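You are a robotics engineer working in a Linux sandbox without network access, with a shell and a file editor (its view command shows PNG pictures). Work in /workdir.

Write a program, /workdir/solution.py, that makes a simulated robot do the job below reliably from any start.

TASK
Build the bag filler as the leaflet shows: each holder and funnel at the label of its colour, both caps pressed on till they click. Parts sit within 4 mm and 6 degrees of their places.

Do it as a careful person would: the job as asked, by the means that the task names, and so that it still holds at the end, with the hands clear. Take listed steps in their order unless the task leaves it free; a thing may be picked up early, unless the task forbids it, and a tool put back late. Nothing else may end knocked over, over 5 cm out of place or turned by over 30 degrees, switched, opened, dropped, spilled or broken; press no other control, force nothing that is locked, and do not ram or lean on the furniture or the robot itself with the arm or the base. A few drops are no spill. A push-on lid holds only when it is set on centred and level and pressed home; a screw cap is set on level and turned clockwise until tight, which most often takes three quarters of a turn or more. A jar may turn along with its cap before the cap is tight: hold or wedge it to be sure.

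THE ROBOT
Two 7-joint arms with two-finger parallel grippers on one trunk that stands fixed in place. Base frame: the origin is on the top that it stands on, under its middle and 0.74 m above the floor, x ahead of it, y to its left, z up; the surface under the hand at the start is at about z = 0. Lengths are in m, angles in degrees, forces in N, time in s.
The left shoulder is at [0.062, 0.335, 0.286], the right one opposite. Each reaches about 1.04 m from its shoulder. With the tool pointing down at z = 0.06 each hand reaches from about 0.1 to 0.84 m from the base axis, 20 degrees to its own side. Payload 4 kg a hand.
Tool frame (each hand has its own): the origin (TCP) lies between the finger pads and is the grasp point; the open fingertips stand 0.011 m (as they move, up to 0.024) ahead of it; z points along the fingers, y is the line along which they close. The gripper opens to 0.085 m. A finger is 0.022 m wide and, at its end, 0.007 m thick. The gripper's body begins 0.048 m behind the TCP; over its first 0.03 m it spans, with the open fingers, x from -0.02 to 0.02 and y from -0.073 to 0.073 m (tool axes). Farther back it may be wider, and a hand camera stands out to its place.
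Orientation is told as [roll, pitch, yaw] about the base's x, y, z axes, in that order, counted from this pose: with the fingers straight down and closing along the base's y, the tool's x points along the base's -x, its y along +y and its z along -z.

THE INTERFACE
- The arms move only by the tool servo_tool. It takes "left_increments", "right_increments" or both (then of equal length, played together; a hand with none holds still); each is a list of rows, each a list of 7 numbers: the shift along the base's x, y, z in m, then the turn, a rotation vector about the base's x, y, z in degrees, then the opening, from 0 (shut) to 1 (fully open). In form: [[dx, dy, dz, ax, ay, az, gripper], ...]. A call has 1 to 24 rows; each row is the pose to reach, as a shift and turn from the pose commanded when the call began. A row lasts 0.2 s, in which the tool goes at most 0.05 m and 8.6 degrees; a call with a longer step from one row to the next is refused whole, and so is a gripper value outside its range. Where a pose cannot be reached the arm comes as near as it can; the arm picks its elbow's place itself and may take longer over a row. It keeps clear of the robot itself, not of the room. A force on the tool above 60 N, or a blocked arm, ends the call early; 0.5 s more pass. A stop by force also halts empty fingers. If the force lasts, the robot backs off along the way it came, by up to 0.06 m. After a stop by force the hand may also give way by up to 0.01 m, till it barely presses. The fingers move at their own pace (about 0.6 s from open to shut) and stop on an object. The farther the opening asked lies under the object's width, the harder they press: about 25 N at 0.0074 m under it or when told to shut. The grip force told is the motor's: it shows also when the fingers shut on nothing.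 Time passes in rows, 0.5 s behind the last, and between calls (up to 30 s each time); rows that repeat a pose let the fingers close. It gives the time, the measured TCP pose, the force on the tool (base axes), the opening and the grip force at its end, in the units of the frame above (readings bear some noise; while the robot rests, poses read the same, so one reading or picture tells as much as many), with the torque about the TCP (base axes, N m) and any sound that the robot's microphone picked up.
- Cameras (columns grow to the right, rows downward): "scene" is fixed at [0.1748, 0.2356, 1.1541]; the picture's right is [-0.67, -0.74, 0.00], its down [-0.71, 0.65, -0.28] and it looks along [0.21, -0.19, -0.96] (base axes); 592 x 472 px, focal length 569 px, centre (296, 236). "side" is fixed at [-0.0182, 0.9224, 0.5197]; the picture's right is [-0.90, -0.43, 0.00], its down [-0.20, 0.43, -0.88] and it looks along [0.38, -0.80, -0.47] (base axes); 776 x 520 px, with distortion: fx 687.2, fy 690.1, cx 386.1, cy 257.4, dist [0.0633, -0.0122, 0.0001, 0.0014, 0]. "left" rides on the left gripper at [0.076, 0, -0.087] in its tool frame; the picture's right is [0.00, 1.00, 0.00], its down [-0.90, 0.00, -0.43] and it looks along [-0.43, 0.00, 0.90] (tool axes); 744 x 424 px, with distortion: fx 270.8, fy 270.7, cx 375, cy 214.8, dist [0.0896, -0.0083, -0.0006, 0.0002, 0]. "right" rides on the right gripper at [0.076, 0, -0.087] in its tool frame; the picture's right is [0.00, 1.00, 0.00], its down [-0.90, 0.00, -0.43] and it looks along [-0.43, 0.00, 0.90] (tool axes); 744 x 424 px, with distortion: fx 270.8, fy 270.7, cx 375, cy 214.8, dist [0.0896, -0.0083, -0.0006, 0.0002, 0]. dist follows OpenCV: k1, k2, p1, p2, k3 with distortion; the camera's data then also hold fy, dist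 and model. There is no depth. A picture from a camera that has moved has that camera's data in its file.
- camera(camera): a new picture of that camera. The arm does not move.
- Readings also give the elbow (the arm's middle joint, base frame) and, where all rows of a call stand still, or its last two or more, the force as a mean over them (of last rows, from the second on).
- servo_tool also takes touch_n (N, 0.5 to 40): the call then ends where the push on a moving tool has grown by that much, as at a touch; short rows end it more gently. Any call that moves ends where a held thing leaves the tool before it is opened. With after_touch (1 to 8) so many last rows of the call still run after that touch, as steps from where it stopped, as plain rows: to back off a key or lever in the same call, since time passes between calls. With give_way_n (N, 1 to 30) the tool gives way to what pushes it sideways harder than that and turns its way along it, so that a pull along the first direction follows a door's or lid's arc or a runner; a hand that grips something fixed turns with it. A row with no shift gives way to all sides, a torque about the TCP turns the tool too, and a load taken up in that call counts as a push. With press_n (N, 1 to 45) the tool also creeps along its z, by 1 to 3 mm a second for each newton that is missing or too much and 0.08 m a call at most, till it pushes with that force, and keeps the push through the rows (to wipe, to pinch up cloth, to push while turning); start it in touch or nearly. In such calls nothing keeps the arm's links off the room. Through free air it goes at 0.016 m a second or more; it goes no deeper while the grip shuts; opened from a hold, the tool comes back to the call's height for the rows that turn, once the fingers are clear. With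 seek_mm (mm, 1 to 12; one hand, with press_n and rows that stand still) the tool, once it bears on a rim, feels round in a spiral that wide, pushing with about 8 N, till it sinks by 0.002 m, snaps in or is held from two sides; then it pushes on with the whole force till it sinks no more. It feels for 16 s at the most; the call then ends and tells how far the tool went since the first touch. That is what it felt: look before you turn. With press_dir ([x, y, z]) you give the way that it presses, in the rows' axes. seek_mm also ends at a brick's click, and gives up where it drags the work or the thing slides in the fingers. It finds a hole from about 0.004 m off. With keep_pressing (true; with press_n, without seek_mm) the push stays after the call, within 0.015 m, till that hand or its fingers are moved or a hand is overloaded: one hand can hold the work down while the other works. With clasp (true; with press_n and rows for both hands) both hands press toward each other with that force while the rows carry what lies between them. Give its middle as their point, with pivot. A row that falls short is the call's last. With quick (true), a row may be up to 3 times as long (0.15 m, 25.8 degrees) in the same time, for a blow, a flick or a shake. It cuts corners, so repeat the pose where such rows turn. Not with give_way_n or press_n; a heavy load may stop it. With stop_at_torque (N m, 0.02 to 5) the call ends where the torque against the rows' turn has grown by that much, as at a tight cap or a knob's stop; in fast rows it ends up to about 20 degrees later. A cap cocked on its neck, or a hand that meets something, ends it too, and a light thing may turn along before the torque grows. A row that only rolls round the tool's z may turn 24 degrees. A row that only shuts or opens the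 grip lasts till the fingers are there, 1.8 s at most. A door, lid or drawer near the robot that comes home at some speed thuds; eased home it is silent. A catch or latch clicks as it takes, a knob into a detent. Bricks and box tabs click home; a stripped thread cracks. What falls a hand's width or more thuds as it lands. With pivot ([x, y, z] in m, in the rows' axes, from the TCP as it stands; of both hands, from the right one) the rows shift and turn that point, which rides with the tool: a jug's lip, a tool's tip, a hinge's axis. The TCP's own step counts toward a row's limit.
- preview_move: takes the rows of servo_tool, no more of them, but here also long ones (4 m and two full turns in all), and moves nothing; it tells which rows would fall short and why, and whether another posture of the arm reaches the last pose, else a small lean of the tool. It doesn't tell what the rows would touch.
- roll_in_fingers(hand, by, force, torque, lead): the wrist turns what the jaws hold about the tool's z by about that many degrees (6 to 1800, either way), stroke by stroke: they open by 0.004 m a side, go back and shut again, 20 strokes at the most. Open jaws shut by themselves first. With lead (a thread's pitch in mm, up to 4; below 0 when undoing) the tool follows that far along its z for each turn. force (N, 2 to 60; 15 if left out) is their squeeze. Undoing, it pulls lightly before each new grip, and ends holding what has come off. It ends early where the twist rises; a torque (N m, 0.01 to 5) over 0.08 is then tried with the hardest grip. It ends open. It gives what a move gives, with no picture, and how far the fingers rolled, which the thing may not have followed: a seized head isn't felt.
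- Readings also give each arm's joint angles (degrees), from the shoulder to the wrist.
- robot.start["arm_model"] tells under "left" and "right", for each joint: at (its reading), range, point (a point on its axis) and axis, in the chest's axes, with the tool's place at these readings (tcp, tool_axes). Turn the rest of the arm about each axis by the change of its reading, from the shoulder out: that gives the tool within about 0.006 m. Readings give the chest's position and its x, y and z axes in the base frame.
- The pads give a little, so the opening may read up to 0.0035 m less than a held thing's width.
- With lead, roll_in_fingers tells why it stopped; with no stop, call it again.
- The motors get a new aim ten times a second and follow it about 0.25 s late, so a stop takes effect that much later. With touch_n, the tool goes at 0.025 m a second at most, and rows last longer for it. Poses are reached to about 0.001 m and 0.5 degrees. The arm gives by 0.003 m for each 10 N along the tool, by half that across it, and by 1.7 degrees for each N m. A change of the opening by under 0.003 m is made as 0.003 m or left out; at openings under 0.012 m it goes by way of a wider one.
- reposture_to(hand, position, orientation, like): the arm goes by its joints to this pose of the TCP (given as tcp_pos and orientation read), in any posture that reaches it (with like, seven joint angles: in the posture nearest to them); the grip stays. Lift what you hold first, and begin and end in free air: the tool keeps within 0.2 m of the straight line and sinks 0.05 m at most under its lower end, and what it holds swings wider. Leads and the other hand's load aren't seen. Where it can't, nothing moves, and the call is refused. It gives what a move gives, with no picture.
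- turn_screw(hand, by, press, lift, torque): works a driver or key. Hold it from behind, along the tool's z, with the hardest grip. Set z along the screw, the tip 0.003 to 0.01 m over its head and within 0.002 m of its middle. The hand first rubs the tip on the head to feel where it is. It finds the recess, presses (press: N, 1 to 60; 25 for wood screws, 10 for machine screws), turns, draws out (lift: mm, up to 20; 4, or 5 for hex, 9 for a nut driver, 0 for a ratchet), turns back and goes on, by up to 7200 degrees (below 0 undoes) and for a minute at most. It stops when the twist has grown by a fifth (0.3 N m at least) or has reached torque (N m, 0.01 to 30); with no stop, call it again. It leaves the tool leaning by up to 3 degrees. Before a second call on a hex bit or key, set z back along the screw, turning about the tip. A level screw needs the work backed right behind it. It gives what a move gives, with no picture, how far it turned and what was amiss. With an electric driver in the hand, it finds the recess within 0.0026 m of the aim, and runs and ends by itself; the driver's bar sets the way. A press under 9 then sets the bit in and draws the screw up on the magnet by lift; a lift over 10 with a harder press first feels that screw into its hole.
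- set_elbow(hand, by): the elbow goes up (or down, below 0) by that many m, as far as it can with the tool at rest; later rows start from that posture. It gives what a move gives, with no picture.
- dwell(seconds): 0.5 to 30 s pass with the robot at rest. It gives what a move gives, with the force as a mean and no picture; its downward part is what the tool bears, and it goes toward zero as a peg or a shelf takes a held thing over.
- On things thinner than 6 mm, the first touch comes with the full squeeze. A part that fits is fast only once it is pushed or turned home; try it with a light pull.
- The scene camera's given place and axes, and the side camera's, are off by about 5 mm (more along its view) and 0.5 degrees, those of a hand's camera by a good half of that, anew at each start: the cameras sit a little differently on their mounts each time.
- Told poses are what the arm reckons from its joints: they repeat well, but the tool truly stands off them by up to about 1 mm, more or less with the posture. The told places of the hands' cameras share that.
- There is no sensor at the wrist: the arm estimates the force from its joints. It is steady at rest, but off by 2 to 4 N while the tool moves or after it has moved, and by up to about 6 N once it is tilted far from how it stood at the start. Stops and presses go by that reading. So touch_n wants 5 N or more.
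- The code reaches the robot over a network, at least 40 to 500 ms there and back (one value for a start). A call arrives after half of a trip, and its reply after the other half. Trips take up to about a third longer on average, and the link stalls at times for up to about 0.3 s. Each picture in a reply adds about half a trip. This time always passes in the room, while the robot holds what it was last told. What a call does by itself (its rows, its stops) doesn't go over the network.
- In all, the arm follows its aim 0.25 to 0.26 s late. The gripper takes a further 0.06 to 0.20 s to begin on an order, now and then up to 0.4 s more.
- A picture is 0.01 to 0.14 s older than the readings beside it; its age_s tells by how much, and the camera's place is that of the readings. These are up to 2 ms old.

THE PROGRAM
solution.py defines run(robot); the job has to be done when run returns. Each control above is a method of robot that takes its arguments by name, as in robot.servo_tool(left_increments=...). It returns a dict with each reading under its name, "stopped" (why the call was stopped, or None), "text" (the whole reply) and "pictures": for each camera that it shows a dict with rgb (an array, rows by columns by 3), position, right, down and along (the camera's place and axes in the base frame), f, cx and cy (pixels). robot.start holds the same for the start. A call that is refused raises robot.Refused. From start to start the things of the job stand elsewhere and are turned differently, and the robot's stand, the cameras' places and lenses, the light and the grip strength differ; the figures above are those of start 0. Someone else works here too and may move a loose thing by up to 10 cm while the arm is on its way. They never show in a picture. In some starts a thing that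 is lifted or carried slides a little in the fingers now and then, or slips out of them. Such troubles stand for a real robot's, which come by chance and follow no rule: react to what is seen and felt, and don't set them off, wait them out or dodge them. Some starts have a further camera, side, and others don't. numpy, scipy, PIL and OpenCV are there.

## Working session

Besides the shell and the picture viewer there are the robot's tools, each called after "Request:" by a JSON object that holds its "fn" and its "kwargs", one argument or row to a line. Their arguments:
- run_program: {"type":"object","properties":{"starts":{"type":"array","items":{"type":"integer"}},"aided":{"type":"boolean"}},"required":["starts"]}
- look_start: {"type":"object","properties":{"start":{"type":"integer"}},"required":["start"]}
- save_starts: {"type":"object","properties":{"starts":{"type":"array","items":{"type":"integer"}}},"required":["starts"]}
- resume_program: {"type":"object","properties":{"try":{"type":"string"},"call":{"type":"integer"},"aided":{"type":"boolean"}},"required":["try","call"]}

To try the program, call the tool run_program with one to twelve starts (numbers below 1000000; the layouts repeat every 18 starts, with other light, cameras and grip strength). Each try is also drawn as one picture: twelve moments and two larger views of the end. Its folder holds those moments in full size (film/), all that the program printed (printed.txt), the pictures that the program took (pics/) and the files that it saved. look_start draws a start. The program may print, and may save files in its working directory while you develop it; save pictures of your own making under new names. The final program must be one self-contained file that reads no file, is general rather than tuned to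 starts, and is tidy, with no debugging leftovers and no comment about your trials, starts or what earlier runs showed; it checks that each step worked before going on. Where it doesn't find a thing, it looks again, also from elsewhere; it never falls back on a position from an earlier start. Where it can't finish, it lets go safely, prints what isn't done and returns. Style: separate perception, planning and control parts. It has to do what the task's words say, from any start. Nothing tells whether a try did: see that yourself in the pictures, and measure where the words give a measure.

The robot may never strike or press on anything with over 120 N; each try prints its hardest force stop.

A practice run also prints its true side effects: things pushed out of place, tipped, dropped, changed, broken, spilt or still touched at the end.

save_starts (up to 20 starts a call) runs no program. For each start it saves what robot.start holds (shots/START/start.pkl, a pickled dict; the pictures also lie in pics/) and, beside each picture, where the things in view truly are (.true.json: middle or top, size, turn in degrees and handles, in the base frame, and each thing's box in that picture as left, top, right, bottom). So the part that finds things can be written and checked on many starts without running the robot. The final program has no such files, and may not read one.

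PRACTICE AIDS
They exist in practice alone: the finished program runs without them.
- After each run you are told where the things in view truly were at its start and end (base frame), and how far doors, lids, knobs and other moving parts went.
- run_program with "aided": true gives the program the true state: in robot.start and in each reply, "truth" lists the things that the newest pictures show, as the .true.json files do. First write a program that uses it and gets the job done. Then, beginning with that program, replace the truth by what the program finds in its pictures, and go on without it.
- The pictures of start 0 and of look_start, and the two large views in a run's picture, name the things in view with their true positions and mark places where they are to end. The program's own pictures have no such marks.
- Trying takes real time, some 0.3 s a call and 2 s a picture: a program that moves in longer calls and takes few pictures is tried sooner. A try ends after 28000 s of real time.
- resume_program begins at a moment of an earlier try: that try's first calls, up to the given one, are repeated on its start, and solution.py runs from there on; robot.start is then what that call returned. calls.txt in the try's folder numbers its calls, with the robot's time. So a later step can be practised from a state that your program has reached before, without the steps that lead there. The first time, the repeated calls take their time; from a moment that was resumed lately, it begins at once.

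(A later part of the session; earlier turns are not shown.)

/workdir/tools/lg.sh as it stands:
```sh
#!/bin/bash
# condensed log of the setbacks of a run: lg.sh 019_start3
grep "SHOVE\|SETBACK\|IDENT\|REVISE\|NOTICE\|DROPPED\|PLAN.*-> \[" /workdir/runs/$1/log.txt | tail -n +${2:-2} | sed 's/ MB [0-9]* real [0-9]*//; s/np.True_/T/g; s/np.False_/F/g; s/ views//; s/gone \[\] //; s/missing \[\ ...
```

Request:
{"fn": "run_program", "kwargs": {
  "starts": [24,26,27,28,29,32],
  "aided": true
}}

```text
start 24: the program ran to its end; ended at 1369 s after 565 calls; force stops 0; side effects: none; picture: runs/022_start24/film.png
truly, at the start (base frame, m): filler base middle [0.29, 0.108, 0.013], turned -89.0 degrees; upright middle [0.393, 0.573, 0.078], turned -85.0 degrees; upright middle [0.4, 0.498, 0.078], turned -85.0 degrees; funnel deck middle [0.34, 0.387, 0.021], turned 5.0 degrees; red bag holder middle [0.174, -0.363, 0.031], turned 14.0 degrees; red funnel middle [0.468, -0.242, 0.05], turned -172.0 degrees; stopper middle [0.301, -0.159, 0.047], turned 156.0 degrees; yellow bag holder middle [0.233, -0.128, 0.034], turned -147.0 degrees; yellow funnel middle [0.31, -0.356, 0.05], turned -80.0 degrees; stopper middle [0.322, -0.288, 0.047], turned -75.0 degrees; green bag holder middle [0.177, -0.258, 0.032], turned -129.0 degrees; green funnel middle [0.451, -0.099, 0.05], turned 0.0 degrees; stopper middle [0.384, -0.153, 0.047], turned 179.0 degrees; locking cap middle [0.32, 0.546, 0.018], turned 41.0 degrees; locking cap middle [0.373, 0.457, 0.018], turned -95.0 degrees; funnel board middle [0.35, -0.23, 0.012], turned -90.0 degrees
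truly, at the end (base frame, m): filler base middle [0.29, 0.108, 0.013], turned -89.0 degrees; upright middle [0.292, -0.03, 0.076], turned -89.0 degrees; upright middle [0.289, 0.246, 0.076], turned -89.0 degrees; funnel deck middle [0.291, 0.108, 0.129], turned -89.0 degrees; red bag holder middle [0.289, 0.188, 0.044], turned -89.0 degrees; red funnel middle [0.291, 0.188, 0.132], turned -132.0 degrees; stopper middle [0.291, 0.188, 0.16], turned 69.0 degrees; yellow bag holder middle [0.29, 0.108, 0.044], turned -89.0 degrees; yellow funnel middle [0.291, 0.109, 0.132], turned -20.0 degrees; stopper middle [0.291, 0.109, 0.16], turned -28.0 degrees; green bag holder middle [0.291, 0.027, 0.044], turned 91.0 degrees; green funnel middle [0.291, 0.029, 0.132], turned 30.0 degrees; stopper middle [0.29, 0.029, 0.16], turned -147.0 degrees; locking cap middle [0.292, -0.03, 0.144], turned -65.0 degrees; locking cap middle [0.288, 0.246, 0.145], turned -129.0 degrees; filler frame board middle [0.332, 0.472, 0.011], turned -85.0 degrees
Setback: the stopper has slipped out of the right hand.
The bag filler is built.
calls 565 views 135 cpu 237 real 1002 MB 307

start 26: the program ran to its end; ended at 1502 s after 610 calls; force stops 0; side effects: none; picture: runs/022_start26/film.png
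truly, at the start (base frame, m): filler base middle [0.321, 0.104, 0.013], turned -23.0 degrees; upright middle [0.511, 0.514, 0.078], turned -93.0 degrees; upright middle [0.507, 0.439, 0.078], turned -93.0 degrees; funnel deck middle [0.431, 0.338, 0.021], turned -3.0 degrees; red bag holder middle [0.239, -0.373, 0.034], turned -112.0 degrees; red funnel middle [0.437, -0.253, 0.05], turned -124.0 degrees; stopper middle [0.248, -0.31, 0.047], turned -177.0 degrees; yellow bag holder middle [0.222, -0.203, 0.034], turned 12.0 degrees; yellow funnel middle [0.411, -0.413, 0.05], turned -30.0 degrees; stopper middle [0.336, -0.312, 0.047], turned 32.0 degrees; green bag holder middle [0.2, -0.302, 0.034], turned -86.0 degrees; green funnel middle [0.332, -0.212, 0.05], turned 18.0 degrees; stopper middle [0.323, -0.4, 0.047], turned 20.0 degrees; locking cap middle [0.232, 0.427, 0.01], turned -43.0 degrees; locking cap middle [0.387, 0.456, 0.018], turned 26.0 degrees; filler leaflet middle [0.62, 0.05, 0.133], turned -90.0 degrees
truly, at the end (base frame, m): filler base middle [0.321, 0.104, 0.013], turned -23.0 degrees; upright middle [0.194, 0.158, 0.076], turned 157.0 degrees; upright middle [0.448, 0.05, 0.076], turned 157.0 degrees; funnel deck middle [0.321, 0.104, 0.129], turned -23.0 degrees; red bag holder middle [0.247, 0.135, 0.044], turned -23.0 degrees; red funnel middle [0.248, 0.135, 0.132], turned -71.0 degrees; stopper middle [0.32, 0.104, 0.16], turned -129.0 degrees; yellow bag holder middle [0.321, 0.103, 0.044], turned -23.0 degrees; yellow funnel middle [0.321, 0.104, 0.132], turned 21.0 degrees; stopper middle [0.395, 0.072, 0.16], turned 74.0 degrees; green bag holder middle [0.395, 0.073, 0.044], turned -23.0 degrees; green funnel middle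 [0.395, 0.073, 0.132], turned 40.0 degrees; stopper middle [0.247, 0.134, 0.16], turned 107.0 degrees; locking cap middle [0.194, 0.158, 0.144], turned -125.0 degrees; locking cap middle [0.448, 0.05, 0.144], turned -31.0 degrees; funnel board middle [0.31, -0.295, 0.012], turned -86.0 degrees
Setback: something near the holder seems to have been moved.
Setback: the funnel isn't between the fingers.
The bag filler is built.
calls 610 views 138 cpu 321 real 1129 MB 367

start 27: the program ran to its end; ended at 1954 s after 776 calls; force stops 0; side effects: none; picture: runs/022_start27/film.png
truly, at the start (base frame, m): filler base middle [0.317, 0.277, 0.013], turned 6.0 degrees; upright middle [0.392, 0.616, 0.078], turned -103.0 degrees; upright middle [0.374, 0.543, 0.078], turned -103.0 degrees; funnel deck middle [0.282, 0.457, 0.021], turned -13.0 degrees; red bag holder middle [0.248, -0.183, 0.034], turned -97.0 degrees; red funnel middle [0.412, -0.068, 0.05], turned 22.0 degrees; stopper middle [0.183, -0.178, 0.047], turned 162.0 degrees; yellow bag holder middle [0.236, 0.027, 0.034], turned -92.0 degrees; yellow funnel middle [0.48, -0.191, 0.05], turned -150.0 degrees; stopper middle [0.277, -0.082, 0.047], turned 58.0 degrees; green bag holder middle [0.201, -0.08, 0.034], turned 43.0 degrees; green funnel middle [0.471, 0.054, 0.05], turned -103.0 degrees; stopper middle [0.301, -0.146, 0.047], turned -178.0 degrees; locking cap middle [0.233, 0.679, 0.018], turned 177.0 degrees; locking cap middle [0.262, 0.559, 0.018], turned -137.0 degrees; filler leaflet middle [0.621, 0.251, 0.133], turned -89.0 degrees
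truly, at the end (base frame, m): filler base middle [0.318, 0.277, 0.013], turned 6.0 degrees; upright middle [0.181, 0.262, 0.076], turned -174.0 degrees; upright middle [0.455, 0.291, 0.076], turned -174.0 degrees; funnel deck middle [0.318, 0.277, 0.129], turned 6.0 degrees; red bag holder middle [0.239, 0.268, 0.044], turned -173.0 degrees; red funnel middle [0.238, 0.269, 0.132], turned 44.0 degrees; stopper middle [0.398, 0.284, 0.16], turned 57.0 degrees; yellow bag holder middle [0.317, 0.276, 0.044], turned 6.0 degrees; yellow funnel middle [0.319, 0.277, 0.132], turned -114.0 degrees; stopper middle [0.238, 0.269, 0.16], turned 94.0 degrees; green bag holder middle [0.396, 0.285, 0.044], turned -174.0 degrees; green funnel middle [0.398, 0.285, 0.132], turned -78.0 degrees; stopper middle [0.319, 0.277, 0.16], turned -127.0 degrees; locking cap middle [0.455, 0.291, 0.144], turned 110.0 degrees; locking cap middle [0.181, 0.262, 0.144], turned 149.0 degrees; filler frame board middle [0.301, 0.54, 0.011], turned -103.0 degrees
Setback: the holder has slipped out of the right hand.
Setback: the stopper has slipped out of the left hand.
The bag filler is built.
calls 776 views 183 cpu 338 real 1262 MB 373

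start 28: the program ran to its end; ended at 1820 s after 836 calls; force stops 0; side effects: none; picture: runs/022_start28/film.png
truly, at the start (base frame, m): filler base middle [0.236, 0.051, 0.013], turned -85.0 degrees; upright middle [0.368, 0.478, 0.078], turned -91.0 degrees; upright middle [0.366, 0.403, 0.078], turned -91.0 degrees; funnel deck middle [0.294, 0.3, 0.021], turned -1.0 degrees; red bag holder middle [0.169, -0.429, 0.032], turned -78.0 degrees; red funnel middle [0.395, -0.28, 0.05], turned -90.0 degrees; stopper middle [0.256, -0.219, 0.047], turned -126.0 degrees; yellow bag holder middle [0.174, -0.177, 0.034], turned -172.0 degrees; yellow funnel middle [0.358, -0.457, 0.023], turned 122.0 degrees; stopper middle [0.532, -0.327, 0.013], turned 128.0 degrees; green bag holder middle [0.18, -0.293, 0.034], turned 87.0 degrees; green funnel middle [0.352, -0.197, 0.05], turned 93.0 degrees; stopper middle [0.247, -0.35, 0.047], turned -48.0 degrees; locking cap middle [0.207, 0.52, 0.018], turned 82.0 degrees; locking cap middle [0.312, 0.42, 0.018], turned 1.0 degrees; filler leaflet middle [0.573, 0.028, 0.133], turned -90.0 degrees
truly, at the end (base frame, m): filler base middle [0.236, 0.051, 0.013], turned -85.0 degrees; upright middle [0.249, -0.086, 0.076], turned -85.0 degrees; upright middle [0.223, 0.188, 0.076], turned -85.0 degrees; funnel deck middle [0.236, 0.051, 0.129], turned 95.0 degrees; red bag holder middle [0.228, 0.131, 0.044], turned -85.0 degrees; red funnel middle [0.228, 0.132, 0.132], turned -26.0 degrees; stopper middle [0.243, -0.029, 0.16], turned -166.0 degrees; yellow bag holder middle [0.235, 0.051, 0.044], turned 95.0 degrees; yellow funnel middle [0.236, 0.052, 0.132], turned 20.0 degrees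; stopper middle [0.229, 0.132, 0.16], turned 30.0 degrees; green bag holder middle [0.243, -0.028, 0.044], turned 95.0 degrees; green funnel middle [0.243, -0.029, 0.132], turned 86.0 degrees; stopper middle [0.236, 0.052, 0.16], turned 18.0 degrees; locking cap middle [0.249, -0.086, 0.144], turned -40.0 degrees; locking cap middle [0.223, 0.188, 0.144], turned -63.0 degrees; funnel board middle [0.3, -0.28, 0.012], turned -90.0 degrees
The bag filler is built.
calls 836 views 161 cpu 314 real 1224 MB 443

start 29: the program ran to its end; ended at 1499 s after 684 calls; force stops 0; side effects: none; picture: runs/022_start29/film.png
truly, at the start (base frame, m): filler base middle [0.362, 0.049, 0.013], turned -93.0 degrees; upright middle [0.379, 0.496, 0.078], turned -83.0 degrees; upright middle [0.389, 0.422, 0.078], turned -83.0 degrees; funnel deck middle [0.333, 0.309, 0.021], turned 7.0 degrees; red bag holder middle [0.24, -0.368, 0.034], turned -90.0 degrees; red funnel middle [0.445, -0.28, 0.05], turned -90.0 degrees; stopper middle [0.378, -0.386, 0.047], turned -131.0 degrees; yellow bag holder middle [0.2, -0.166, 0.034], turned 35.0 degrees; yellow funnel middle [0.496, -0.372, 0.05], turned 3.0 degrees; stopper middle [0.124, -0.385, 0.013], turned -85.0 degrees; green bag holder middle [0.207, -0.287, 0.034], turned -5.0 degrees; green funnel middle [0.324, -0.244, 0.05], turned -41.0 degrees; stopper middle [0.292, -0.368, 0.047], turned 135.0 degrees; locking cap middle [0.31, 0.524, 0.018], turned 10.0 degrees; locking cap middle [0.224, 0.458, 0.018], turned -143.0 degrees; filler leaflet middle [0.62, 0.05, 0.133], turned -90.0 degrees
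truly, at the end (base frame, m): filler base middle [0.362, 0.049, 0.013], turned -93.0 degrees; upright middle [0.354, -0.089, 0.076], turned -94.0 degrees; upright middle [0.371, 0.186, 0.076], turned -94.0 degrees; funnel deck middle [0.363, 0.049, 0.129], turned -93.0 degrees; red bag holder middle [0.366, 0.128, 0.044], turned -93.0 degrees; red funnel middle [0.369, 0.129, 0.132], turned -47.0 degrees; stopper middle [0.364, 0.049, 0.16], turned -68.0 degrees; yellow bag holder middle [0.363, 0.049, 0.044], turned 87.0 degrees; yellow funnel middle [0.364, 0.049, 0.132], turned 59.0 degrees; stopper middle [0.368, 0.129, 0.16], turned 107.0 degrees; green bag holder middle [0.358, -0.031, 0.044], turned 87.0 degrees; green funnel middle [0.358, -0.032, 0.132], turned -15.0 degrees; stopper middle [0.358, -0.032, 0.16], turned -174.0 degrees; locking cap middle [0.354, -0.089, 0.144], turned -74.0 degrees; locking cap middle [0.371, 0.186, 0.144], turned 151.0 degrees; funnel board middle [0.35, -0.28, 0.012], turned -90.0 degrees
Setback: the stopper has slipped out of the left hand.
The bag filler is built.
calls 684 views 140 cpu 260 real 1044 MB 325

start 32: the program ran to its end; ended at 1683 s after 696 calls; force stops 0; side effects: none; picture: runs/022_start32/film.png
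truly, at the start (base frame, m): filler base middle [0.324, 0.136, 0.013], turned 14.0 degrees; upright middle [0.39, 0.581, 0.078], turned -84.0 degrees; upright middle [0.397, 0.506, 0.078], turned -84.0 degrees; funnel deck middle [0.337, 0.395, 0.021], turned 6.0 degrees; red bag holder middle [0.197, -0.319, 0.034], turned 130.0 degrees; red funnel middle [0.446, -0.21, 0.05], turned -90.0 degrees; stopper middle [0.265, -0.308, 0.047], turned -113.0 degrees; yellow bag holder middle [0.229, -0.085, 0.034], turned 38.0 degrees; yellow funnel middle [0.383, -0.287, 0.05], turned 171.0 degrees; stopper middle [0.59, -0.189, 0.013], turned -54.0 degrees; green bag holder middle [0.221, -0.228, 0.034], turned -123.0 degrees; green funnel middle [0.445, -0.122, 0.05], turned -90.0 degrees; stopper middle [0.296, -0.186, 0.047], turned -42.0 degrees; locking cap middle [0.202, 0.579, 0.018], turned 109.0 degrees; locking cap middle [0.328, 0.526, 0.018], turned 158.0 degrees; filler leaflet middle [0.623, 0.173, 0.133], turned -89.0 degrees
truly, at the end (base frame, m): filler base middle [0.324, 0.136, 0.013], turned 14.0 degrees; upright middle [0.19, 0.102, 0.076], turned -165.0 degrees; upright middle [0.457, 0.17, 0.076], turned -166.0 degrees; funnel deck middle [0.324, 0.136, 0.129], turned 14.0 degrees; red bag holder middle [0.246, 0.115, 0.044], turned -165.0 degrees; red funnel middle [0.247, 0.116, 0.132], turned -29.0 degrees; stopper middle [0.324, 0.138, 0.16], turned -67.0 degrees; yellow bag holder middle [0.324, 0.136, 0.044], turned 15.0 degrees; yellow funnel middle [0.324, 0.137, 0.132], turned -132.0 degrees; stopper middle [0.401, 0.156, 0.16], turned -112.0 degrees; green bag holder middle [0.4, 0.157, 0.044], turned -165.0 degrees; green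 funnel middle [0.401, 0.157, 0.132], turned -60.0 degrees; stopper middle [0.247, 0.116, 0.16], turned -21.0 degrees; locking cap middle [0.19, 0.101, 0.144], turned -11.0 degrees; locking cap middle [0.458, 0.17, 0.145], turned 108.0 degrees; filler frame board middle [0.329, 0.48, 0.011], turned -84.0 degrees
Setback: the holder isn't between the fingers.
The bag filler is built.
calls 696 views 149 cpu 265 real 1115 MB 320
```

```bash
cd /workdir; for s in 24 26 27 28 29 32; do echo "== $s"; grep REVIEW runs/022_start$s/log.txt | awk '{printf "%s %s(%s) ", substr($2,1,3),$3,$5}'; echo; tools/lg.sh 022_start$s 2 200; done
```

```text
== 24
hol 0.4/1(0.77) hol 0.9/1(0.71) hol 0.6/0(0.71) upr 0.9/0(0.79) upr 1.2/0(0.80) dec 0.4/0(0.77) cap 2.4/4(0.83) cap 1.2/3(0.82) fun 1.0/0(0.83) fun 1.6/0(0.77) fun 1.9/0(0.81) sto 0.0/0(0.00) sto 7.7/4(0.00) sto 1.6/0(0.80) sto 1.4/0(0.78) sto 2.2/0(0.80) 
IDENT holder True 4 [ 0.174 -0.362  0.031] sup 0.66 err[-0.2, 0.7, 0.0] tilt 13.5/13 dyaw -0.2 cpu 5
IDENT holder True 4 [ 0.178 -0.258  0.031] sup 0.62 err[0.6, 0.3, -0.8] tilt 12.5/12 dyaw -0.4 cpu 6
SETBACK the stopper has slipped out of the right hand
REVISE 3 cpu 14 new [('stopper', [0.337, -0.075, 0.013], 0.7, 'err[0.1, 0.6, 0.4] tilt 96.9/97', True)] 
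IDENT stopper True 4 [ 0.337 -0.076  0.013] sup 0.62 err[-0.1, 0.4, 0.4] tilt 96.9/97 cpu 3
== 26
hol 1.0/1(0.73) hol 0.7/0(0.60) hol 0.8/0(0.63) upr 0.8/0(0.66) upr 0.9/0(0.75) dec 1.3/0(0.79) cap 1.9/1(0.77) cap 2.8/2(0.67) fun 1.7/0(0.61) fun 0.8/0(0.76) fun 0.4/0(0.74) sto 1.8/0(0.73) sto 1.6/0(0.71) sto 0.4/0(0.75) 
REVISE 24 cpu 13 new [('upright', [0.51, 0.438, 0.07], 0.52, 'err[3.5, -0.7, -8.0] tilt 0.0/0 dyaw -0.3', T), ('upright', [0.511, 0.515, 0.07], 0.5, 'err[0.1, 0.7, -8.0] tilt 0.0/0 dyaw -2.3', T)] 
IDENT upright True 4 [0.507 0.439 0.075] sup 0.63 err[0.0, -0.3, -3.1] tilt 0.0/0 dyaw -0.2 cpu 88
IDENT upright True 4 [0.511 0.514 0.075] sup 0.67 err[0.4, -0.1, -3.3] tilt 0.0/0 dyaw -0.5 cpu 2
NOTICE [('holder', [0.239, -0.373, 0.034], 'err[0.0, 0.2, 0.0] tilt 0.0/0 dyaw 1.5')]
SETBACK something near the holder seems to have been moved
IDENT holder True 4 [ 0.239 -0.372  0.034] sup 0.74 err[-0.4, 0.7, 0.0] tilt 0.0/0 dyaw 0.2 cpu 4
SETBACK the funnel isn't between the fingers
IDENT funnel True 4 [ 0.331 -0.212  0.05 ] sup 0.67 err[-0.8, 0.1, -0.2] tilt 0.0/0 cpu 1
== 27
hol 4.5/17(0.00) hol 2.6/11(0.00) hol 1.0/0(0.80) hol 0.9/1(0.70) hol 0.4/1(0.74) upr 1.2/0(0.78) upr 0.6/0(0.80) dec 0.3/0(0.83) cap 0.1/4(0.87) cap 0.4/2(0.85) fun 0.6/0(0.78) fun 0.7/0(0.83) fun 1.2/0(0.83) sto 0.9/0(0.87) sto 7.0/11(0.00) sto 1.7/0(0.85) sto 1.0/0(0.87) 
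SETBACK the holder has slipped out of the right hand
REVISE 3 cpu 3 new [('holder', [0.077, 0.074, 0.018], 0.79, 'err[1.2, -0.4, 0.1] tilt 90.3/90 dyaw 0.2', False)] 
IDENT holder True 4 [0.077 0.073 0.018] sup 0.83 err[1.2, -0.8, 0.4] tilt 89.8/90 dyaw 0.3 cpu 4
PLAN call 162 SHOVE holder [0.077 0.073 0.018] right tilt 20 [111.1, 29.8] cpu 2
IDENT holder False 4 [0.19  0.104 0.019] sup 0.00 err[93.5, 41.7, 0.8] tilt 88.0/90 dyaw 23.9 cpu 21
REVISE 4 cpu 4 new [('holder', [0.097, 0.062, 0.018], 0.81, 'err[0.9, 0.1, 0.2] tilt 90.7/90 dyaw -0.7', False)] 
IDENT holder True 4 [0.096 0.062 0.018] sup 0.83 err[0.5, -0.4, 0.2] tilt 89.9/90 dyaw -0.5 cpu 4
PLAN call 198 SHOVE holder [0.096 0.062 0.018] right tilt 20 [99.6, -57.5] cpu 1
IDENT holder False 4 [ 0.171 -0.011  0.018] sup 0.36 err[15.7, 2.3, 0.2] tilt 89.9/90 dyaw -0.6 cpu 32
REVISE 4 cpu 6 new [('holder', [0.156, -0.013, 0.018], 0.8, 'err[0.9, 0.4, 0.0] tilt 90.1/90 dyaw -0.2', False)] 
IDENT holder True 4 [ 0.155 -0.012  0.019] sup 0.82 err[-0.0, 1.0, 0.5] tilt 90.3/90 dyaw -0.4 cpu 6
PLAN call 236 red holder [ 0.155 -0.012  0.019] -> [0.228 0.032 0.026] right grip 3 tilts 1/0 cpu 5
IDENT holder True 4 [0.229 0.032 0.026] sup 0.78 err[1.1, -0.3, 0.2] tilt 90.1/90 dyaw 0.3 cpu 5
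NOTICE [('holder', [0.398, 0.285, 0.044], 'err[1.8, 0.1, 0.2] tilt 0.1/0 dyaw -0.0')]
NOTICE [('upright', [0.181, 0.262, 0.076], 'err[-0.0, 0.2, -0.1] tilt 0.1/0 dyaw -0.0')]
SETBACK the stopper has slipped out of the left hand
REVISE 3 cpu 17 missing ['stopper']
REVISE 18 cpu 8 new [('stopper', [0.348, -0.102, 0.021], 0.82, 'err[-0.1, -0.0, 0.2] tilt 96.6/97', False)] 
IDENT stopper True 4 [ 0.348 -0.102  0.021] sup 0.79 err[-0.2, 0.0, 0.1] tilt 96.5/97 cpu 2
== 28
hol 0.4/1(0.72) hol 0.7/1(0.70) hol 0.8/0(0.65) upr 1.1/0(0.74) upr 0.4/0(0.76) dec 0.8/0(0.75) cap 0.8/0(0.74) cap 0.4/0(0.74) fun 0.6/0(0.78) fun 1.7/0(0.76) fun 1.1/0(0.70) sto 0.9/0(0.74) sto 1.7/0(0.74) sto 1.6/0(0.81) 
REVISE 24 cpu 18 new [('upright', [0.369, 0.478, 0.078], 0.66, 'err[0.8, -0.2, 0.0] tilt 0.0/0 dyaw -0.8', False), ('upright', [0.367, 0.403, 0.078], 0.66, 'err[1.0, 0.1, 0.0] tilt 0.0/0 dyaw -0.4', F
REVISE 42 cpu 21 new [('cap', [0.313, 0.42, 0.018], 0.73, 'err[1.3, 0.4, -0.5] tilt 0.0/0', False)] 
IDENT holder True 4 [ 0.169 -0.429  0.031] sup 0.68 err[0.3, -0.1, -0.9] tilt 12.6/12 dyaw -0.2 cpu 5
IDENT funnel True 4 [ 0.358 -0.457  0.023] sup 0.79 err[-0.5, 0.0, -0.0] tilt 77.3/77 cpu 3
IDENT stopper True 4 [ 0.532 -0.328  0.013] sup 0.73 err[-0.2, -0.8, 0.3] tilt 96.8/97 cpu 1
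PLAN call 728 white stopper [ 0.532 -0.328  0.013] -> [ 0.404 -0.496  0.013] right grip 1 tilts 8/9 cpu 7
IDENT stopper True 4 [ 0.405 -0.497  0.013] sup 0.79 err[-0.2, -0.6, 0.3] tilt 96.8/97 cpu 2
PLAN call 765 white stopper [ 0.405 -0.497  0.013] -> [ 0.404 -0.496  0.039] right grip 2 tilts 37/60 cpu 4
== 29
hol 0.6/0(0.80) hol 0.6/1(0.74) hol 0.4/1(0.68) upr 0.2/0(0.79) upr 0.9/0(0.81) dec 0.6/0(0.80) cap 3.5/3(0.86) cap 0.8/4(0.81) fun 0.9/1(0.77) fun 1.2/0(0.81) fun 1.4/1(0.79) sto 0.9/0(0.83) sto 1.3/0(0.79) sto 0.7/0(0.83) 
IDENT stopper True 4 [ 0.124 -0.385  0.013] sup 0.78 err[0.2, -0.3, 0.2] tilt 96.7/97 cpu 2
PLAN call 539 white stopper [ 0.124 -0.385  0.013] -> [0.212 0.016 0.013] right grip 5 tilts 38/38 cpu 28
IDENT stopper True 4 [0.211 0.017 0.013] sup 0.70 err[0.2, 0.5, 0.4] tilt 97.0/97 cpu 1
SETBACK the stopper has slipped out of the left hand
REVISE 3 cpu 2 new [('stopper', [0.211, 0.013, 0.013], 0.73, 'err[0.5, 0.0, 0.1] tilt 96.3/97', False)] 
IDENT stopper True 4 [0.211 0.013 0.014] sup 0.69 err[0.1, 0.4, 0.6] tilt 97.2/97 cpu 2
== 32
hol 0.7/1(0.78) hol 1.4/0(0.70) hol 0.9/1(0.60) upr 0.4/0(0.76) upr 0.4/0(0.78) dec 0.5/0(0.82) cap 1.5/2(0.73) cap 0.9/1(0.81) fun 0.5/0(0.71) fun 0.6/0(0.76) fun 0.4/0(0.80) sto 1.0/0(0.77) sto 1.4/0(0.77) sto 0.6/0(0.79) 
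SETBACK the holder isn't between the fingers
IDENT holder False 4 [ 0.221 -0.228  0.034] sup 0.00 err[-75.0, 29.1, 0.1] tilt 179.7/0 dyaw 1.3 cpu 23
REVISE 4 cpu 4 new [('holder', [0.297, -0.257, 0.034], 0.67, 'err[0.7, 0.2, 0.0] tilt 0.0/0 dyaw -0.6', False)] 
PLAN call 147 white stopper [ 0.266 -0.309  0.047] -> [ 0.42  -0.448  0.039] right grip 0 tilts 15/15 cpu 11
NOTICE [('holder', [0.324, 0.136, 0.044], 'err[0.3, 0.5, 0.4] tilt 0.0/0 dyaw -0.6')]
IDENT stopper True 4 [ 0.59  -0.189  0.013] sup 0.70 err[-0.1, 0.1, 0.2] tilt 96.1/97 cpu 2
NOTICE [('holder', [0.402, 0.157, 0.045], 'err[1.7, -0.4, 0.6] tilt 0.1/0 dyaw -0.5')]
PLAN call 610 white stopper [ 0.59  -0.189  0.013] -> [ 0.436 -0.416  0.013] right grip 5 tilts 6/7 cpu 6
IDENT stopper True 4 [ 0.434 -0.415  0.013] sup 0.75 err[-0.0, -0.6, 0.3] tilt 96.8/97 cpu 2
```

View /workdir/runs/022_start28/film.png

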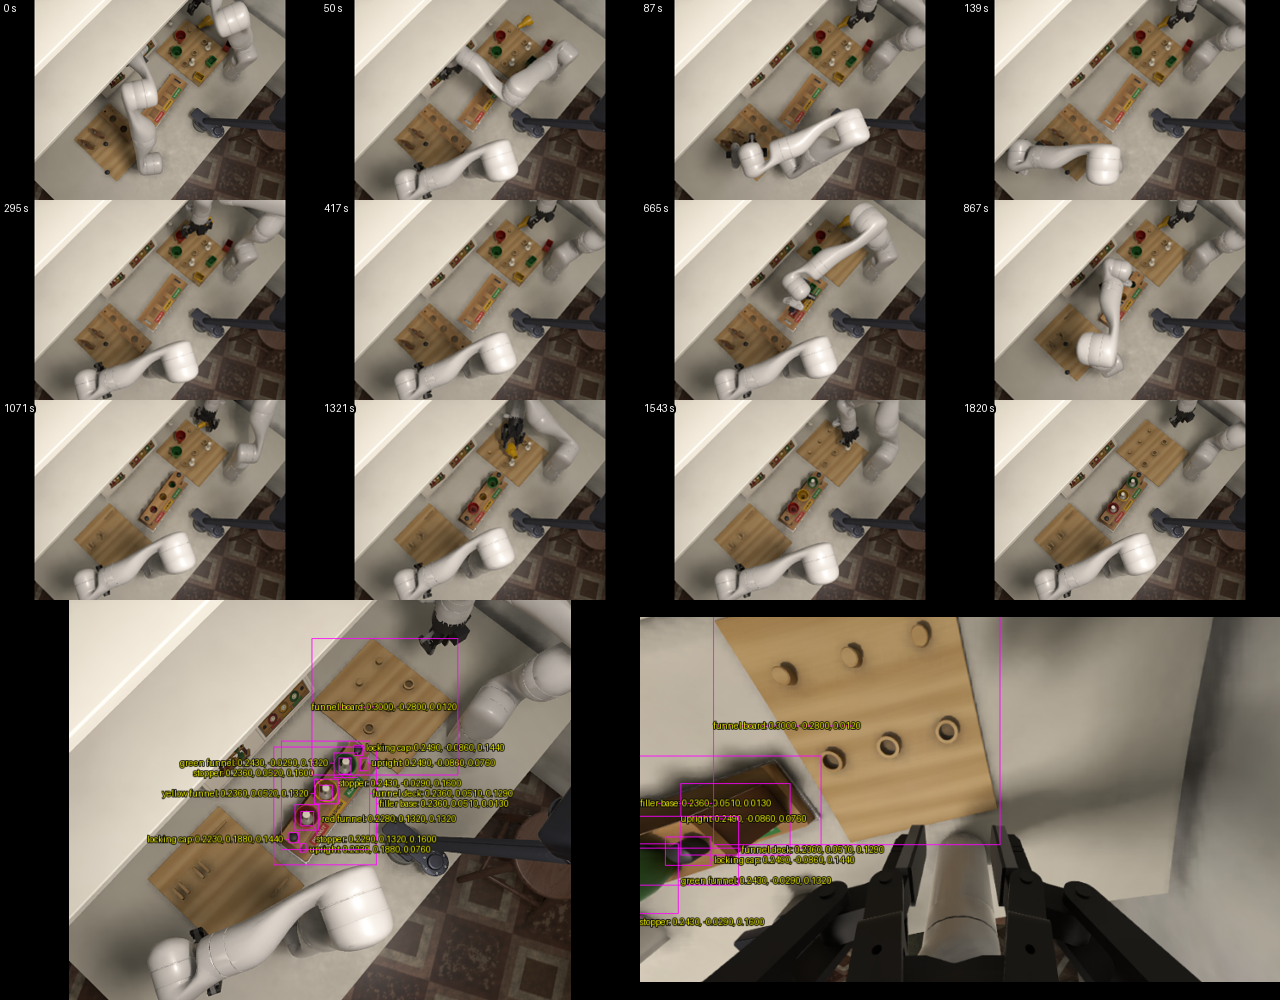

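```bash
cd /workdir && cat src/28_find.py
```

```text
# ======================================================================================================
# Perception: finding things
# ======================================================================================================

TABLE_XS, TABLE_YS = np.arange(-0.06, 0.74, 0.004), np.arange(-0.72, 0.96, 0.004)
ANY_HEIGHTS, SIGHT = np.arange(0.015, 0.2, 0.014), 0.5
LIKELY, SURE = 0.42, 0.6


def nearest_views(views, point, count, size=0.03):
    """The views that show the place best: near ones, the newest first among equals, from differing sides."""
    probes = point + size * np.array([X, -X, Y, -Y, 0 * Z])
    rays = np.reshape([view.eye - point for view in views], (-1, 3))
    merits = np.array([view.lookup(view.open_pixels, probes)[1].mean() for view in views]) ** 2
    distances = np.linalg.norm(rays, axis=1)
    merits *= (distances < SIGHT + size) / np.maximum(distances, 0.15) ** 2 * np.linspace(0.95, 1, len(views))
    chosen = []
    while len(chosen) < count and merits.max(initial=0) > 1:
        best = np.argmax(merits)
        chosen.append(views[best])
        merits *= 1 - np.exp((unit(rays) @ unit(rays[best]) - 1) / 0.03) * 0.8
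        merits[best] = 0
    return chosen


def peaks(scores, spacing, least):
    """Indices of the local maxima, the highest first."""
    tops = np.argwhere((scores == ndimage.maximum_filter(scores, spacing)) & (scores > least))
    return [tuple(index) for index in tops[np.argsort(-scores[tuple(tops.T)])]]


def edge_evidence(thing, views, others=()):
    """How much of the thing's edges the views bear out, and how much they should show."""
    earned = possible = 0.0
    for sighting in sightings(thing, views, others):
        weights = np.where(sighting.rim, 1, 0.4) * min(1, 200 / len(sighting)) ** 0.5
        earned, possible = earned + weights @ sighting.agreement(), possible + weights.sum()
    return earned, possible


def in_sight(points, view, thing, others):
    """Which of a thing's points the view shows, past the gripper and the other things."""
    shown = sample(view.open_pixels, view.project(points)) > 0
    for other in others:
        shown &= other is thing or other.kind in BOARDS or ~other.hides(view.eye, points)
    return shown


def material_share(thing, views, others=()):
    """How much of the thing shows its material, from 0 to 1. In a shadow, white may show as black."""
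    core, shares = carry(thing.pose, thing.shape.core), []
    for view in views:
        values = view.material_at(thing.colour, core)[0]
        values += view.material_at("black", core)[0] if thing.colour == "white" else 0
        shares += list(values[in_sight(core, view, thing, others)])
    return np.sum(shares) / (len(shares) + 1)


def mouth_evidence(thing, views, others=()):
    """Above zero where the views show the thing's open end as patchy, below zero where it is as even as a wall."""
    mouth, evidence = carry(thing.pose, thing.kind.mouth), 0.0
    for view in views:
        shown = in_sight(mouth, view, thing, others)
        if shown.mean() > 0.5:
            facing = unit(view.eye - mouth.mean(0)) @ unit(mouth.mean(0) - thing.middle)
            patchiness = np.log(view.lookup(view.rgb, mouth[shown])[0].max(1) + 8.0).std()
            evidence += ramp(facing, 0.25, 0.6) * (patchiness - 0.3)
    return evidence


def support(thing, views, others=()):
    """How well the views bear the thing out, from 0 to 1, by its edges and its material."""
    earned, possible = edge_evidence(thing, views, others)
    return earned / (possible + 3) * (ramp(material_share(thing, views, others), 0, 0.3) if thing.colour else 1)


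def merit(thing, views, others=(), upright_first=False):
    """How many edges the thing explains, less a toll for all that it should show."""
    earned, possible = edge_evidence(thing, views, others)
    return earned * (1 + upright_first * np.interp(thing.pose[2, 2], (-1, 0, 1), (-0.12, 0, 0.04))) - 0.35 * possible


def likeliest(things, views, others=(), upright_first=False):
    return max(things, key=lambda thing: merit(thing, views, others, upright_first))


def right_way_round(thing, views, belief, others):
    """The thing itself, or the thing flipped if the views show its open end elsewhere."""
    if not thing.kind.flips:
        return thing
    ways = [thing] + [fit(way, views, belief, others) for way in thing.flipped()]
    return max(ways, key=lambda way: merit(way, views, others) + 200 * mouth_evidence(way, views, others) + 8 * (way is thing))


def flat_guesses(kind, height, views):
    """Poses at which the outline of a flat thing's top, at that height, lies on edges; the best first."""
    ground = ground_grid(TABLE_XS, TABLE_YS, height)
    evidence, counts = np.zeros((DIRECTIONS, *ground.shape[:2]), np.float32), np.full(ground.shape[:2], 0.3, np.float32)
    for view in views:
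        pixels = view.project(ground)
        shown = (sample(view.open_pixels, pixels) > 0) & (np.linalg.norm(ground - view.eye, axis=2) < SIGHT)
        along_x, along_y = (slope[shown] for slope in np.gradient(pixels, axis=(0, 1)))
        for index, angle in enumerate(np.pi * np.arange(DIRECTIONS) / DIRECTIONS):
            normals = (np.cos(angle) * along_y - np.sin(angle) * along_x)[:, ::-1] * [1, -1]
            evidence[index][shown] += layer_values(view, direction_of(normals), pixels[shown])
        counts += shown
    border = int(np.linalg.norm(kind.shape.high[:2]) / 0.004) + 2
    evidence = np.pad((evidence / counts).astype(np.uint16), ((0, 0), (border, border), (border, border)))
    top = kind.shape.bodies[0].rings[-1, 0]
    rim = np.flatnonzero((np.abs(kind.shape.points[:, 2] - top) < 1e-4) & (kind.shape.printed | kind.shape.creased))
    rim, yaws = rim[::len(rim) // 120 + 1], np.arange(0, kind.period, 1.5)
    scores = np.zeros((len(yaws), *counts.shape), np.uint16)
    for score, yaw in zip(scores, yaws):
        cells = np.round(carry(turn(Z, yaw), kind.shape.points[rim]) / 0.004).astype(int) + border
        for (row, column, _), index in zip(cells, direction_of(carry(turn(Z, yaw + 90), kind.shape.tangents[rim]))):
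            score += evidence[index, row:row + len(TABLE_XS), column:column + len(TABLE_YS)]
    best = scores.max(0)
    return [shift(TABLE_XS[row], TABLE_YS[column], height - top) @ turn(Z, yaws[scores[:, row, column].argmax()])
            for row, column in peaks(best, 9, 0.6 * best.max())[:3]]


def layer_values(view, layers, pixels):
    """For each pixel place, the value in its own layer of the view."""
    rows, columns = view.rgb.shape[:2]
    stacked = np.stack([pixels[..., 0], np.clip(pixels[..., 1], 0, rows - 1) + layers * rows], -1)
    return sample(view.layers.reshape(-1, columns), stacked)


def unexplained_pixels(view, known):
    """A mask of the pixels that show neither the gripper nor a known thing that stands up from the table."""
    mask = view.open_pixels.copy()
    for thing in known:
        pixels = view.project(carry(thing.pose, thing.shape.points[::3]))
        pixels = pixels[view.framed(pixels, -150)]
        if thing.kind not in (*BOARDS, BASE, DECK) and len(pixels) > 2:
            cv2.fillConvexPoly(mask, cv2.convexHull(pixels.astype(np.int32)), 0)
    return cv2.erode(mask, np.ones((3, 3)))


def material_places(kind, material, heights, views, known, room):
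    """Places where the views agree on the material and no known thing accounts for it; the best first."""
    found, masks = [], [unexplained_pixels(view, known) for view in views]
    for height in heights:
        ground = ground_grid(TABLE_XS, TABLE_YS, height)
        sums, counts = np.zeros(ground.shape[:2]), np.full(ground.shape[:2], 0.5)
        for view, mask in zip(views, masks):
            pixels = view.project(ground)
            shown = (sample(mask, pixels) > 0) & (np.linalg.norm(ground - view.eye, axis=2) < SIGHT)
            sums += sample(view.layers[DIRECTIONS + MATERIALS.index(material)], pixels) / 255 * shown
            counts += shown
        shares = ramp(sums / counts, 0.2, 1) * room.has_table_at(ground)
        spread = np.clip(kind.shape.high[0] / 0.007, 1.5, 3)
        scores = ndimage.gaussian_filter(shares, spread) - 0.8 * ndimage.gaussian_filter(shares, 4 * spread)
        found += [(scores[index], ground[index]) for index in peaks(scores, 7, 0.04)]
    places = []
    for _, place in sorted(found, key=itemgetter(0), reverse=True):
        if all(np.linalg.norm((place - other) * [1, 1, 0.25]) > 0.018 for other in places):
            places.append(place)
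    return places


def accounts_for(thing, place):
    """Whether the place lies in the thing or, if that is the leaflet, behind it."""
    local = carry(inverse(thing.pose), place)
    if thing.kind is LEAFLET:
        local[2] = max(local[2], 0)
    return thing.kind not in BOARDS and (np.abs(local - thing.shape.middle) < np.ptp(thing.shape.corners, axis=0) / 2 + 0.004).all()


def scan(thing, views, shifts):
    """The best of the shifts for a thing whose turn is about right, and its score."""
    scores, weight = np.zeros(len(shifts)), 0.3
    core = carry(thing.pose, thing.shape.core[::2])
    for view in views:
        sighting = Sighting(view, thing, gap=5.0)
        if len(sighting) < 5:
            continue
        pixels, normals = sighting.in_picture()
        places, layers = carry(thing.pose, sighting.points), direction_of(normals)
        weights = np.where(sighting.rim, 1, 0.4)
        weights /= weights.sum()
        if thing.colour:
            places = np.vstack([places, core])
            layers = np.r_[layers, [DIRECTIONS + MATERIALS.index(thing.colour)] * len(core)]
            weights = np.r_[weights, [0.4 / len(core)] * len(core)]
        moved = view.project(places + 0.001 * np.vstack([np.zeros(3), np.eye(3)])[:, None]).astype(np.float32)
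        pixels = moved[0] + np.tensordot(shifts.astype(np.float32) * 1000, moved[1:] - moved[0], 1)
        scores, weight = scores + layer_values(view, layers, pixels) @ weights / 255, weight + 1
    return scores.max() / weight, shift(*shifts[scores.argmax()]) @ thing.pose


def floor_heights(place, known):
    """The heights at which something near the place may stand: the table's, a board's, or either."""
    beyond = min([np.max(np.abs(carry(inverse(board.pose), place)[:2]) - board.shape.high[:2])
                  for board in known if board.kind in BOARDS], default=0.0)
    return [height for height, possible in ((0.0, beyond > -0.02), (BOARD_TOP, beyond < 0.03)) if possible]


def resting_guesses(kind, place, heights):
    """The poses in which a thing of the kind may rest with its middle or, lying long, either end over the place."""
    for tip in kind.tips:
        standing = abs(tip[2, 2]) > 0.9
        yaws = np.arange(0, kind.period or 1, 12) if standing else np.arange(0, 360, 15)
        offsets = (0,) if standing or kind.may_lean else (-0.02, 0.02)
        for yaw, offset, height in itertools.product(yaws, offsets, heights):
            yield shift(place[0], place[1], height) @ turn(Z, yaw) @ shift(*offset * tip[:2, 2]) @ kind.shape.resting(tip)


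def tumbled_guesses(kind, place):
    """Poses of a thing of the kind, turned in every way, with its middle or, if it is long, either end at the place."""
    for tilt, spin in itertools.product(range(0, 91 if kind.flips else 181, 18), range(0, kind.period or 1, 22)):
        yaws = np.linspace(0, 360, int(20 * np.sin(np.radians(tilt))) + 1, endpoint=False)
        for yaw, offset in itertools.product(yaws, (0,) if kind.may_lean else (-0.018, 0.018)):
            yield shift(*place) @ turn(Z, yaw) @ turn(Y, tilt) @ turn(Z, spin) @ shift(*offset * Z - kind.shape.middle)


def leaned(thing, views):
    """The thing, tipped step by step for as long as it then fits the views better."""
    shifts = cube_of_shifts(0.002, 0.002)
    score, pose = scan(thing, views, shifts)
    for degrees in (9, 9, 5):
        tipped = [thing.at(pose).turned(degrees * axis) for axis in np.vstack([np.eye(3), -np.eye(3)])]
        score, pose = max([(score, pose)] + [scan(other, views, shifts) for other in tipped], key=itemgetter(0))
    return thing.at(pose)


def promising(things, views, shifts, count):
    """The best few of many guesses for one thing, each shifted to where it fits best, and each pointing its own way."""
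    rough, chosen = sorted((scan(thing, views, shifts) for thing in things), key=itemgetter(0), reverse=True), []
    for score, pose in rough:
        if len(chosen) < count and score > max(0.75 * rough[0][0], 0.3) and all(
                angle_between(pose[:3, 2], other.pose[:3, 2]) > 25 for other in chosen):
            chosen.append(things[0].at(pose))
    return chosen


def resting_near(kind, colour, place, views, known, reach=0.024):
    """Poses in which the views may show a thing of that kind near the place, on the table or a board."""
    guesses = [Thing(kind, pose, colour) for pose in resting_guesses(kind, place, floor_heights(place, known))]
    things = promising(guesses, views[:4], square_of_shifts(X, Y, reach, 0.003), 6)
    things += [leaned(thing, views[:4]) for thing in things if kind.may_lean and thing.pose[2, 2] > -0.5]
    return [fit(thing, views, others=known) for thing in things]


def tumbled_near(kind, colour, place, views, known):
    """Poses in which the views may show a thing of that kind near the place, whatever holds it up."""
    guesses = [Thing(kind, pose, colour) for pose in tumbled_guesses(kind, place)]
    things = [leaned(thing, views[:4]) for thing in promising(guesses, views[:4], cube_of_shifts(0.0175, 0.0035), 8)]
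    return [fit(way, views, others=known, reaches=WIDE) for thing in things for way in (thing, *thing.flipped())]


def find_loose(kind, colour, count, views, known, room, anyhow=False):
    """Up to that many things of a kind that are not among the known ones; if asked, also ones that have tumbled."""
    found = []
    searches = [(resting_near, kind.seen_at, 4 * count + 3), (tumbled_near, ANY_HEIGHTS, 3)]
    for poses_near, heights, tries in searches[:1 + anyhow]:
        for place in material_places(kind, colour, heights, views, known, room):
            sure = [thing for score, thing in found if score > SURE]
            if len(sure) >= count or not tries:
                break
            if not any(accounts_for(thing, place) for thing in known + sure):
                tries, near = tries - 1, nearest_views(views, place, 6)
                things = near and poses_near(kind, colour, place, near, known + sure)
                thing = things and likeliest(things, near, known + sure, upright_first=True)
                if thing and room.has_table_at(thing.middle) \
                        and not any(accounts_for(other, thing.middle) for other in known + sure):
                    found.append((support(thing, near, known + sure), thing))
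                    thing.doubted = found[-1][0] < SURE or poses_near is tumbled_near
    things = []
    for score, thing in sorted(found, key=itemgetter(0), reverse=True):
        if score > LIKELY and not any(accounts_for(other, thing.middle) for other in things):
            things.append(thing)
    return things[:count]


def find_leaflet(views, room):
    """The leaflet, which leans against the back wall."""
    leaning = turn(Z, -90) @ LEAFLET.shape.resting(LEAFLET.tips[0])
    shifts, things = square_of_shifts(X, Y, 0.015, 0.003), []
    for y in np.arange(-0.2, 0.45, 0.025):
        thing = Thing(LEAFLET, shift(room.back - 0.1, y) @ leaning)
        things.append(thing.at(scan(thing, views, shifts)[1]))
    return fit(likeliest(things, views), views, FLAT)


def label_colours(base, views):
    """The colours of the base's labels, in the order of its stations, and how clearly they show, from 0 to 1."""
    patch = square_of_shifts(3 * X, Y, 0.008, 0.002)
    points = carry(base.pose, [label.middle + label.rings[0, 0] * Z + patch for label in LABELS])
    shares = {}
    for colour in COLOURS:
        values, shown = np.array([view.material_at(colour, points) for view in views]).swapaxes(0, 1)
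        shares[colour] = (values * shown).sum((0, 2)) / (shown.sum((0, 2)) + 1)
    return max(((np.mean([shares[colour][station] for station, colour in enumerate(order)]), order)
                for order in itertools.permutations(COLOURS)), key=itemgetter(0))


def find_base(views):
    """The base, told from other outlines by its labels; None if it doesn't show."""
    guesses = [Thing(BASE, pose @ turn(Z, yaw)) for pose in flat_guesses(BASE, 0.026, views) for yaw in (0, 180)]
    clearness = [label_colours(guess, views)[0] for guess in guesses]
    if max(clearness, default=0) < 0.3:
        return None
    pose = fit(guesses[np.argmax(clearness)], views, FLAT, reaches=WIDE).pose
    return Thing(BASE, shift(*pose[:2, 3]) @ turn(Z, heading(pose[:, 0])))


def straight_edges(view):
    """The long straight edges in a view, each as the pair of rays to its ends."""
    intrinsics = np.column_stack([np.diag([*view.focal, 0])[:, :2], [*view.centre, 1]])
    grey = cv2.undistort(cv2.cvtColor(view.rgb, cv2.COLOR_RGB2GRAY), intrinsics, np.asarray(view.lens))
    found = cv2.createLineSegmentDetector().detect(grey)[0]
    ends = np.reshape([] if found is None else found, (-1, 2, 2))
    ends = ends[np.linalg.norm(ends[:, 0] - ends[:, 1], axis=1) > 50]
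    return np.insert((ends - view.centre) / view.focal, 2, 1, axis=2) @ view.pose[:3, :3].T


def crossed_edges(views):
    """The lines in the room, as pairs of ends, where a straight edge of one view may be one of another."""
    lines, edges = [np.zeros((0, 2, 3))], {view: straight_edges(view) for view in views}
    for first, second in itertools.permutations(views, 2):
        planes = unit(np.cross(edges[second][:, 0], edges[second][:, 1]))
        slopes = np.einsum("aei,bi->abe", edges[first], planes)
        depths = (planes @ (second.eye - first.eye))[:, None] / np.where(slopes == 0, 1e-9, slopes)
        ends = first.eye + depths[..., None] * edges[first][:, None]
        near = np.linalg.norm(ends[:, :, None] - np.array([first.eye, second.eye])[:, None], axis=-1) < SIGHT
        lines.append(ends[((np.abs(slopes) > 0.1) & (depths > 0) & (np.abs(ends[..., 2] - 0.08) < 0.085) & near.all(2)).all(2)])
    return np.vstack(lines)


def unexplained_lines(views, known, room, count):
    """Long straight edges in the room that the views agree on and no known thing accounts for; the best first."""
    lines = crossed_edges(views)
    lines = lines[(np.abs(np.linalg.norm(lines[:, 1] - lines[:, 0], axis=1) - 0.19) < 0.13) & room.has_table_at(lines.mean(1))]
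    points = np.linspace(lines[:, 0], lines[:, 1], 12, axis=1)
    depths = np.max([thing.shape.depth(carry(inverse(thing.pose), points)) for thing in known], axis=0)
    points = points[(depths > -0.002).mean(1) < 0.4]
    lengths = np.linalg.norm(points[:, -1] - points[:, 0], axis=1)
    sums, counts = np.zeros(len(points)), np.full(len(points), 18.0)
    for view in views:
        pixels = view.project(points)
        shown = (sample(view.open_pixels, pixels) > 0) & (np.linalg.norm(points - view.eye, axis=2) < SIGHT)
        normals = np.gradient(pixels, axis=1)[..., ::-1] * [1, -1]
        sums, counts = sums + (layer_values(view, direction_of(normals), pixels) * shown).sum(1), counts + shown.sum(1)
    chosen = []
    for line in points[np.argsort(-sums / counts * lengths ** 0.25)[:400]]:
        if len(chosen) < count and all(np.linalg.norm(np.cross(line - other[0], unit(other[-1] - other[0])), axis=1).max() > 0.012
                                       for other in chosen):
            chosen.append(line)
    return chosen


def decks_along(line, views):
    """The poses that fit the views best for a deck that has one of its long upper edges on the line."""
    along = unit(line[-1] - line[0])
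    across = unit(np.cross(Z, along))
    on_line = frame(along, across, np.cross(along, across), line.mean(0))
    play = max(DECK.shape.high[0] - np.linalg.norm(line[-1] - line[0]) / 2, 0) + 0.006
    guesses = [Thing(DECK, on_line @ turn(X, roll) @ shift(slide, side * DECK.shape.high[1], -DECK.shape.high[2]))
               for side in (-1, 1) for roll in range(-84, 85, 12) for slide in np.arange(-play + 0.02, play + 0.02, 0.04)]
    shifts = np.arange(-0.02, 0.021, 0.002)[:, None] * along
    return [Thing(DECK, pose) for _, pose in sorted((scan(guess, views, shifts) for guess in guesses), key=itemgetter(0))[-2:]]


def find_deck(views, known, room, anyhow=False):
    """The deck, on its risers or wherever else it lies flat or, if asked, leans; None if it doesn't show."""
    def near(deck):
        return nearest_views(views, deck.middle, 6, 0.1)

    def best(guesses):
        decks = [fit(deck, near(deck), others=known, reaches=WIDE) for deck in guesses]
        decks = [deck for deck in decks if support(deck, near(deck), known) > LIKELY and room.has_table_at(deck.middle)
                 and not any(accounts_for(thing, deck.middle) for thing in known)]
        return sorted(decks, key=lambda deck: merit(deck, near(deck), known))[-1:]

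    decks = best(Thing(DECK, pose) for height in (0.026, 0.018, 0.01, 0.036) for pose in flat_guesses(DECK, height, views))
    if anyhow and not any(support(deck, near(deck), known) > SURE for deck in decks):
        decks = best(decks + [deck for line in unexplained_lines(views, known, room, 8)
                              for deck in decks_along(line, nearest_views(views, line.mean(0), 3, 0.1))])
        for deck in decks:
            deck.doubted = True
    return next(iter(decks), None)


def landmark_equations(thing, view, others, reach):
    """For a thing that the view shows well near its pose: its edges' misses in pixels, their weights, and how they
    depend on the thing's pose, on the camera's and on the joints' angles. None if it doesn't show well."""
    if np.linalg.norm(thing.middle - view.eye) > SIGHT or len(Sighting(view, thing, others)) < 40:
        return None
    seen = fit(thing.at(scan(thing, [view], square_of_shifts(X, Y, reach, 0.0015))[1]), [view], ROUGHLY_FLAT, others)
    if support(seen, [view], others) < 0.55:
        return None
    sighting = Sighting(view, seen, others)
    misses, weights, slopes, places = sighting.equations(2)
    _, (pivots,), (axes,) = view.calibration.arm.chain(view.posture)
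    return (misses + (slopes * (places - carry(thing.pose, sighting.points))).sum(1),
            weights * min(1, 60 / len(sighting)) ** 0.5, moments(slopes, places, thing.pose[:3, 3]),
            -moments(slopes, places, view.eye) @ np.kron(np.eye(2), view.pose[:3, :3]),
            -np.column_stack([moments(slopes, places, pivot)[:, 3:] @ axis for pivot, axis in zip(pivots, axes)]))


def stands_flat(thing):
    """Whether the thing stands upright on the table or a board."""
    return thing.pose[2, 2] > 0.9999 and min(abs(thing.pose[2, 3] - height) for height in (0, BOARD_TOP)) < 0.0002


def calibrate(things, views, reaches):
    """Moves the things and sets the arms' errors till all views, each a little off by itself, agree on the things."""
    arms = list(dict.fromkeys(view.calibration for view in views))
    rests = [thing.pose for thing in things]
    beliefs = {**{thing: FLAT if stands_flat(thing) else LOOSE for thing in things},
               **dict.fromkeys(arms, ARM_BELIEF), **dict.fromkeys(views, VIEW_BELIEF)}
    ends = np.cumsum([len(belief) for belief in beliefs.values()])
    spans = dict(zip(beliefs, map(slice, [0, *ends], ends)))
    for reach in reaches:
        offsets = [step_between(rest, thing.pose) for rest, thing in zip(rests, things)] + [arm.errors for arm in arms]
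        matrix = block_diag(*beliefs.values())
        vector = -matrix @ np.concatenate([*offsets, np.zeros(6 * len(views))])
        for thing, view in itertools.product(things, views):
            equations = landmark_equations(thing, view, [other for other in things if other is not thing], reach)
            if equations:
                misses, weights, by_thing, by_camera, by_joints = equations
                rows, columns = np.hstack([by_thing, by_camera, by_camera, by_joints]), \
                    np.r_[spans[thing], spans[view], spans[view.calibration]]
                matrix[np.ix_(columns, columns)] += (rows.T * weights) @ rows
                vector[columns] += (rows.T * weights) @ misses
        steps = np.linalg.solve(matrix, vector)
        for thing in things:
            thing.pose = nudged(thing.pose, steps[spans[thing]])
        for arm in arms:
            arm.errors = arm.errors + steps[spans[arm]]
        for view in views:
            view.correct()
```

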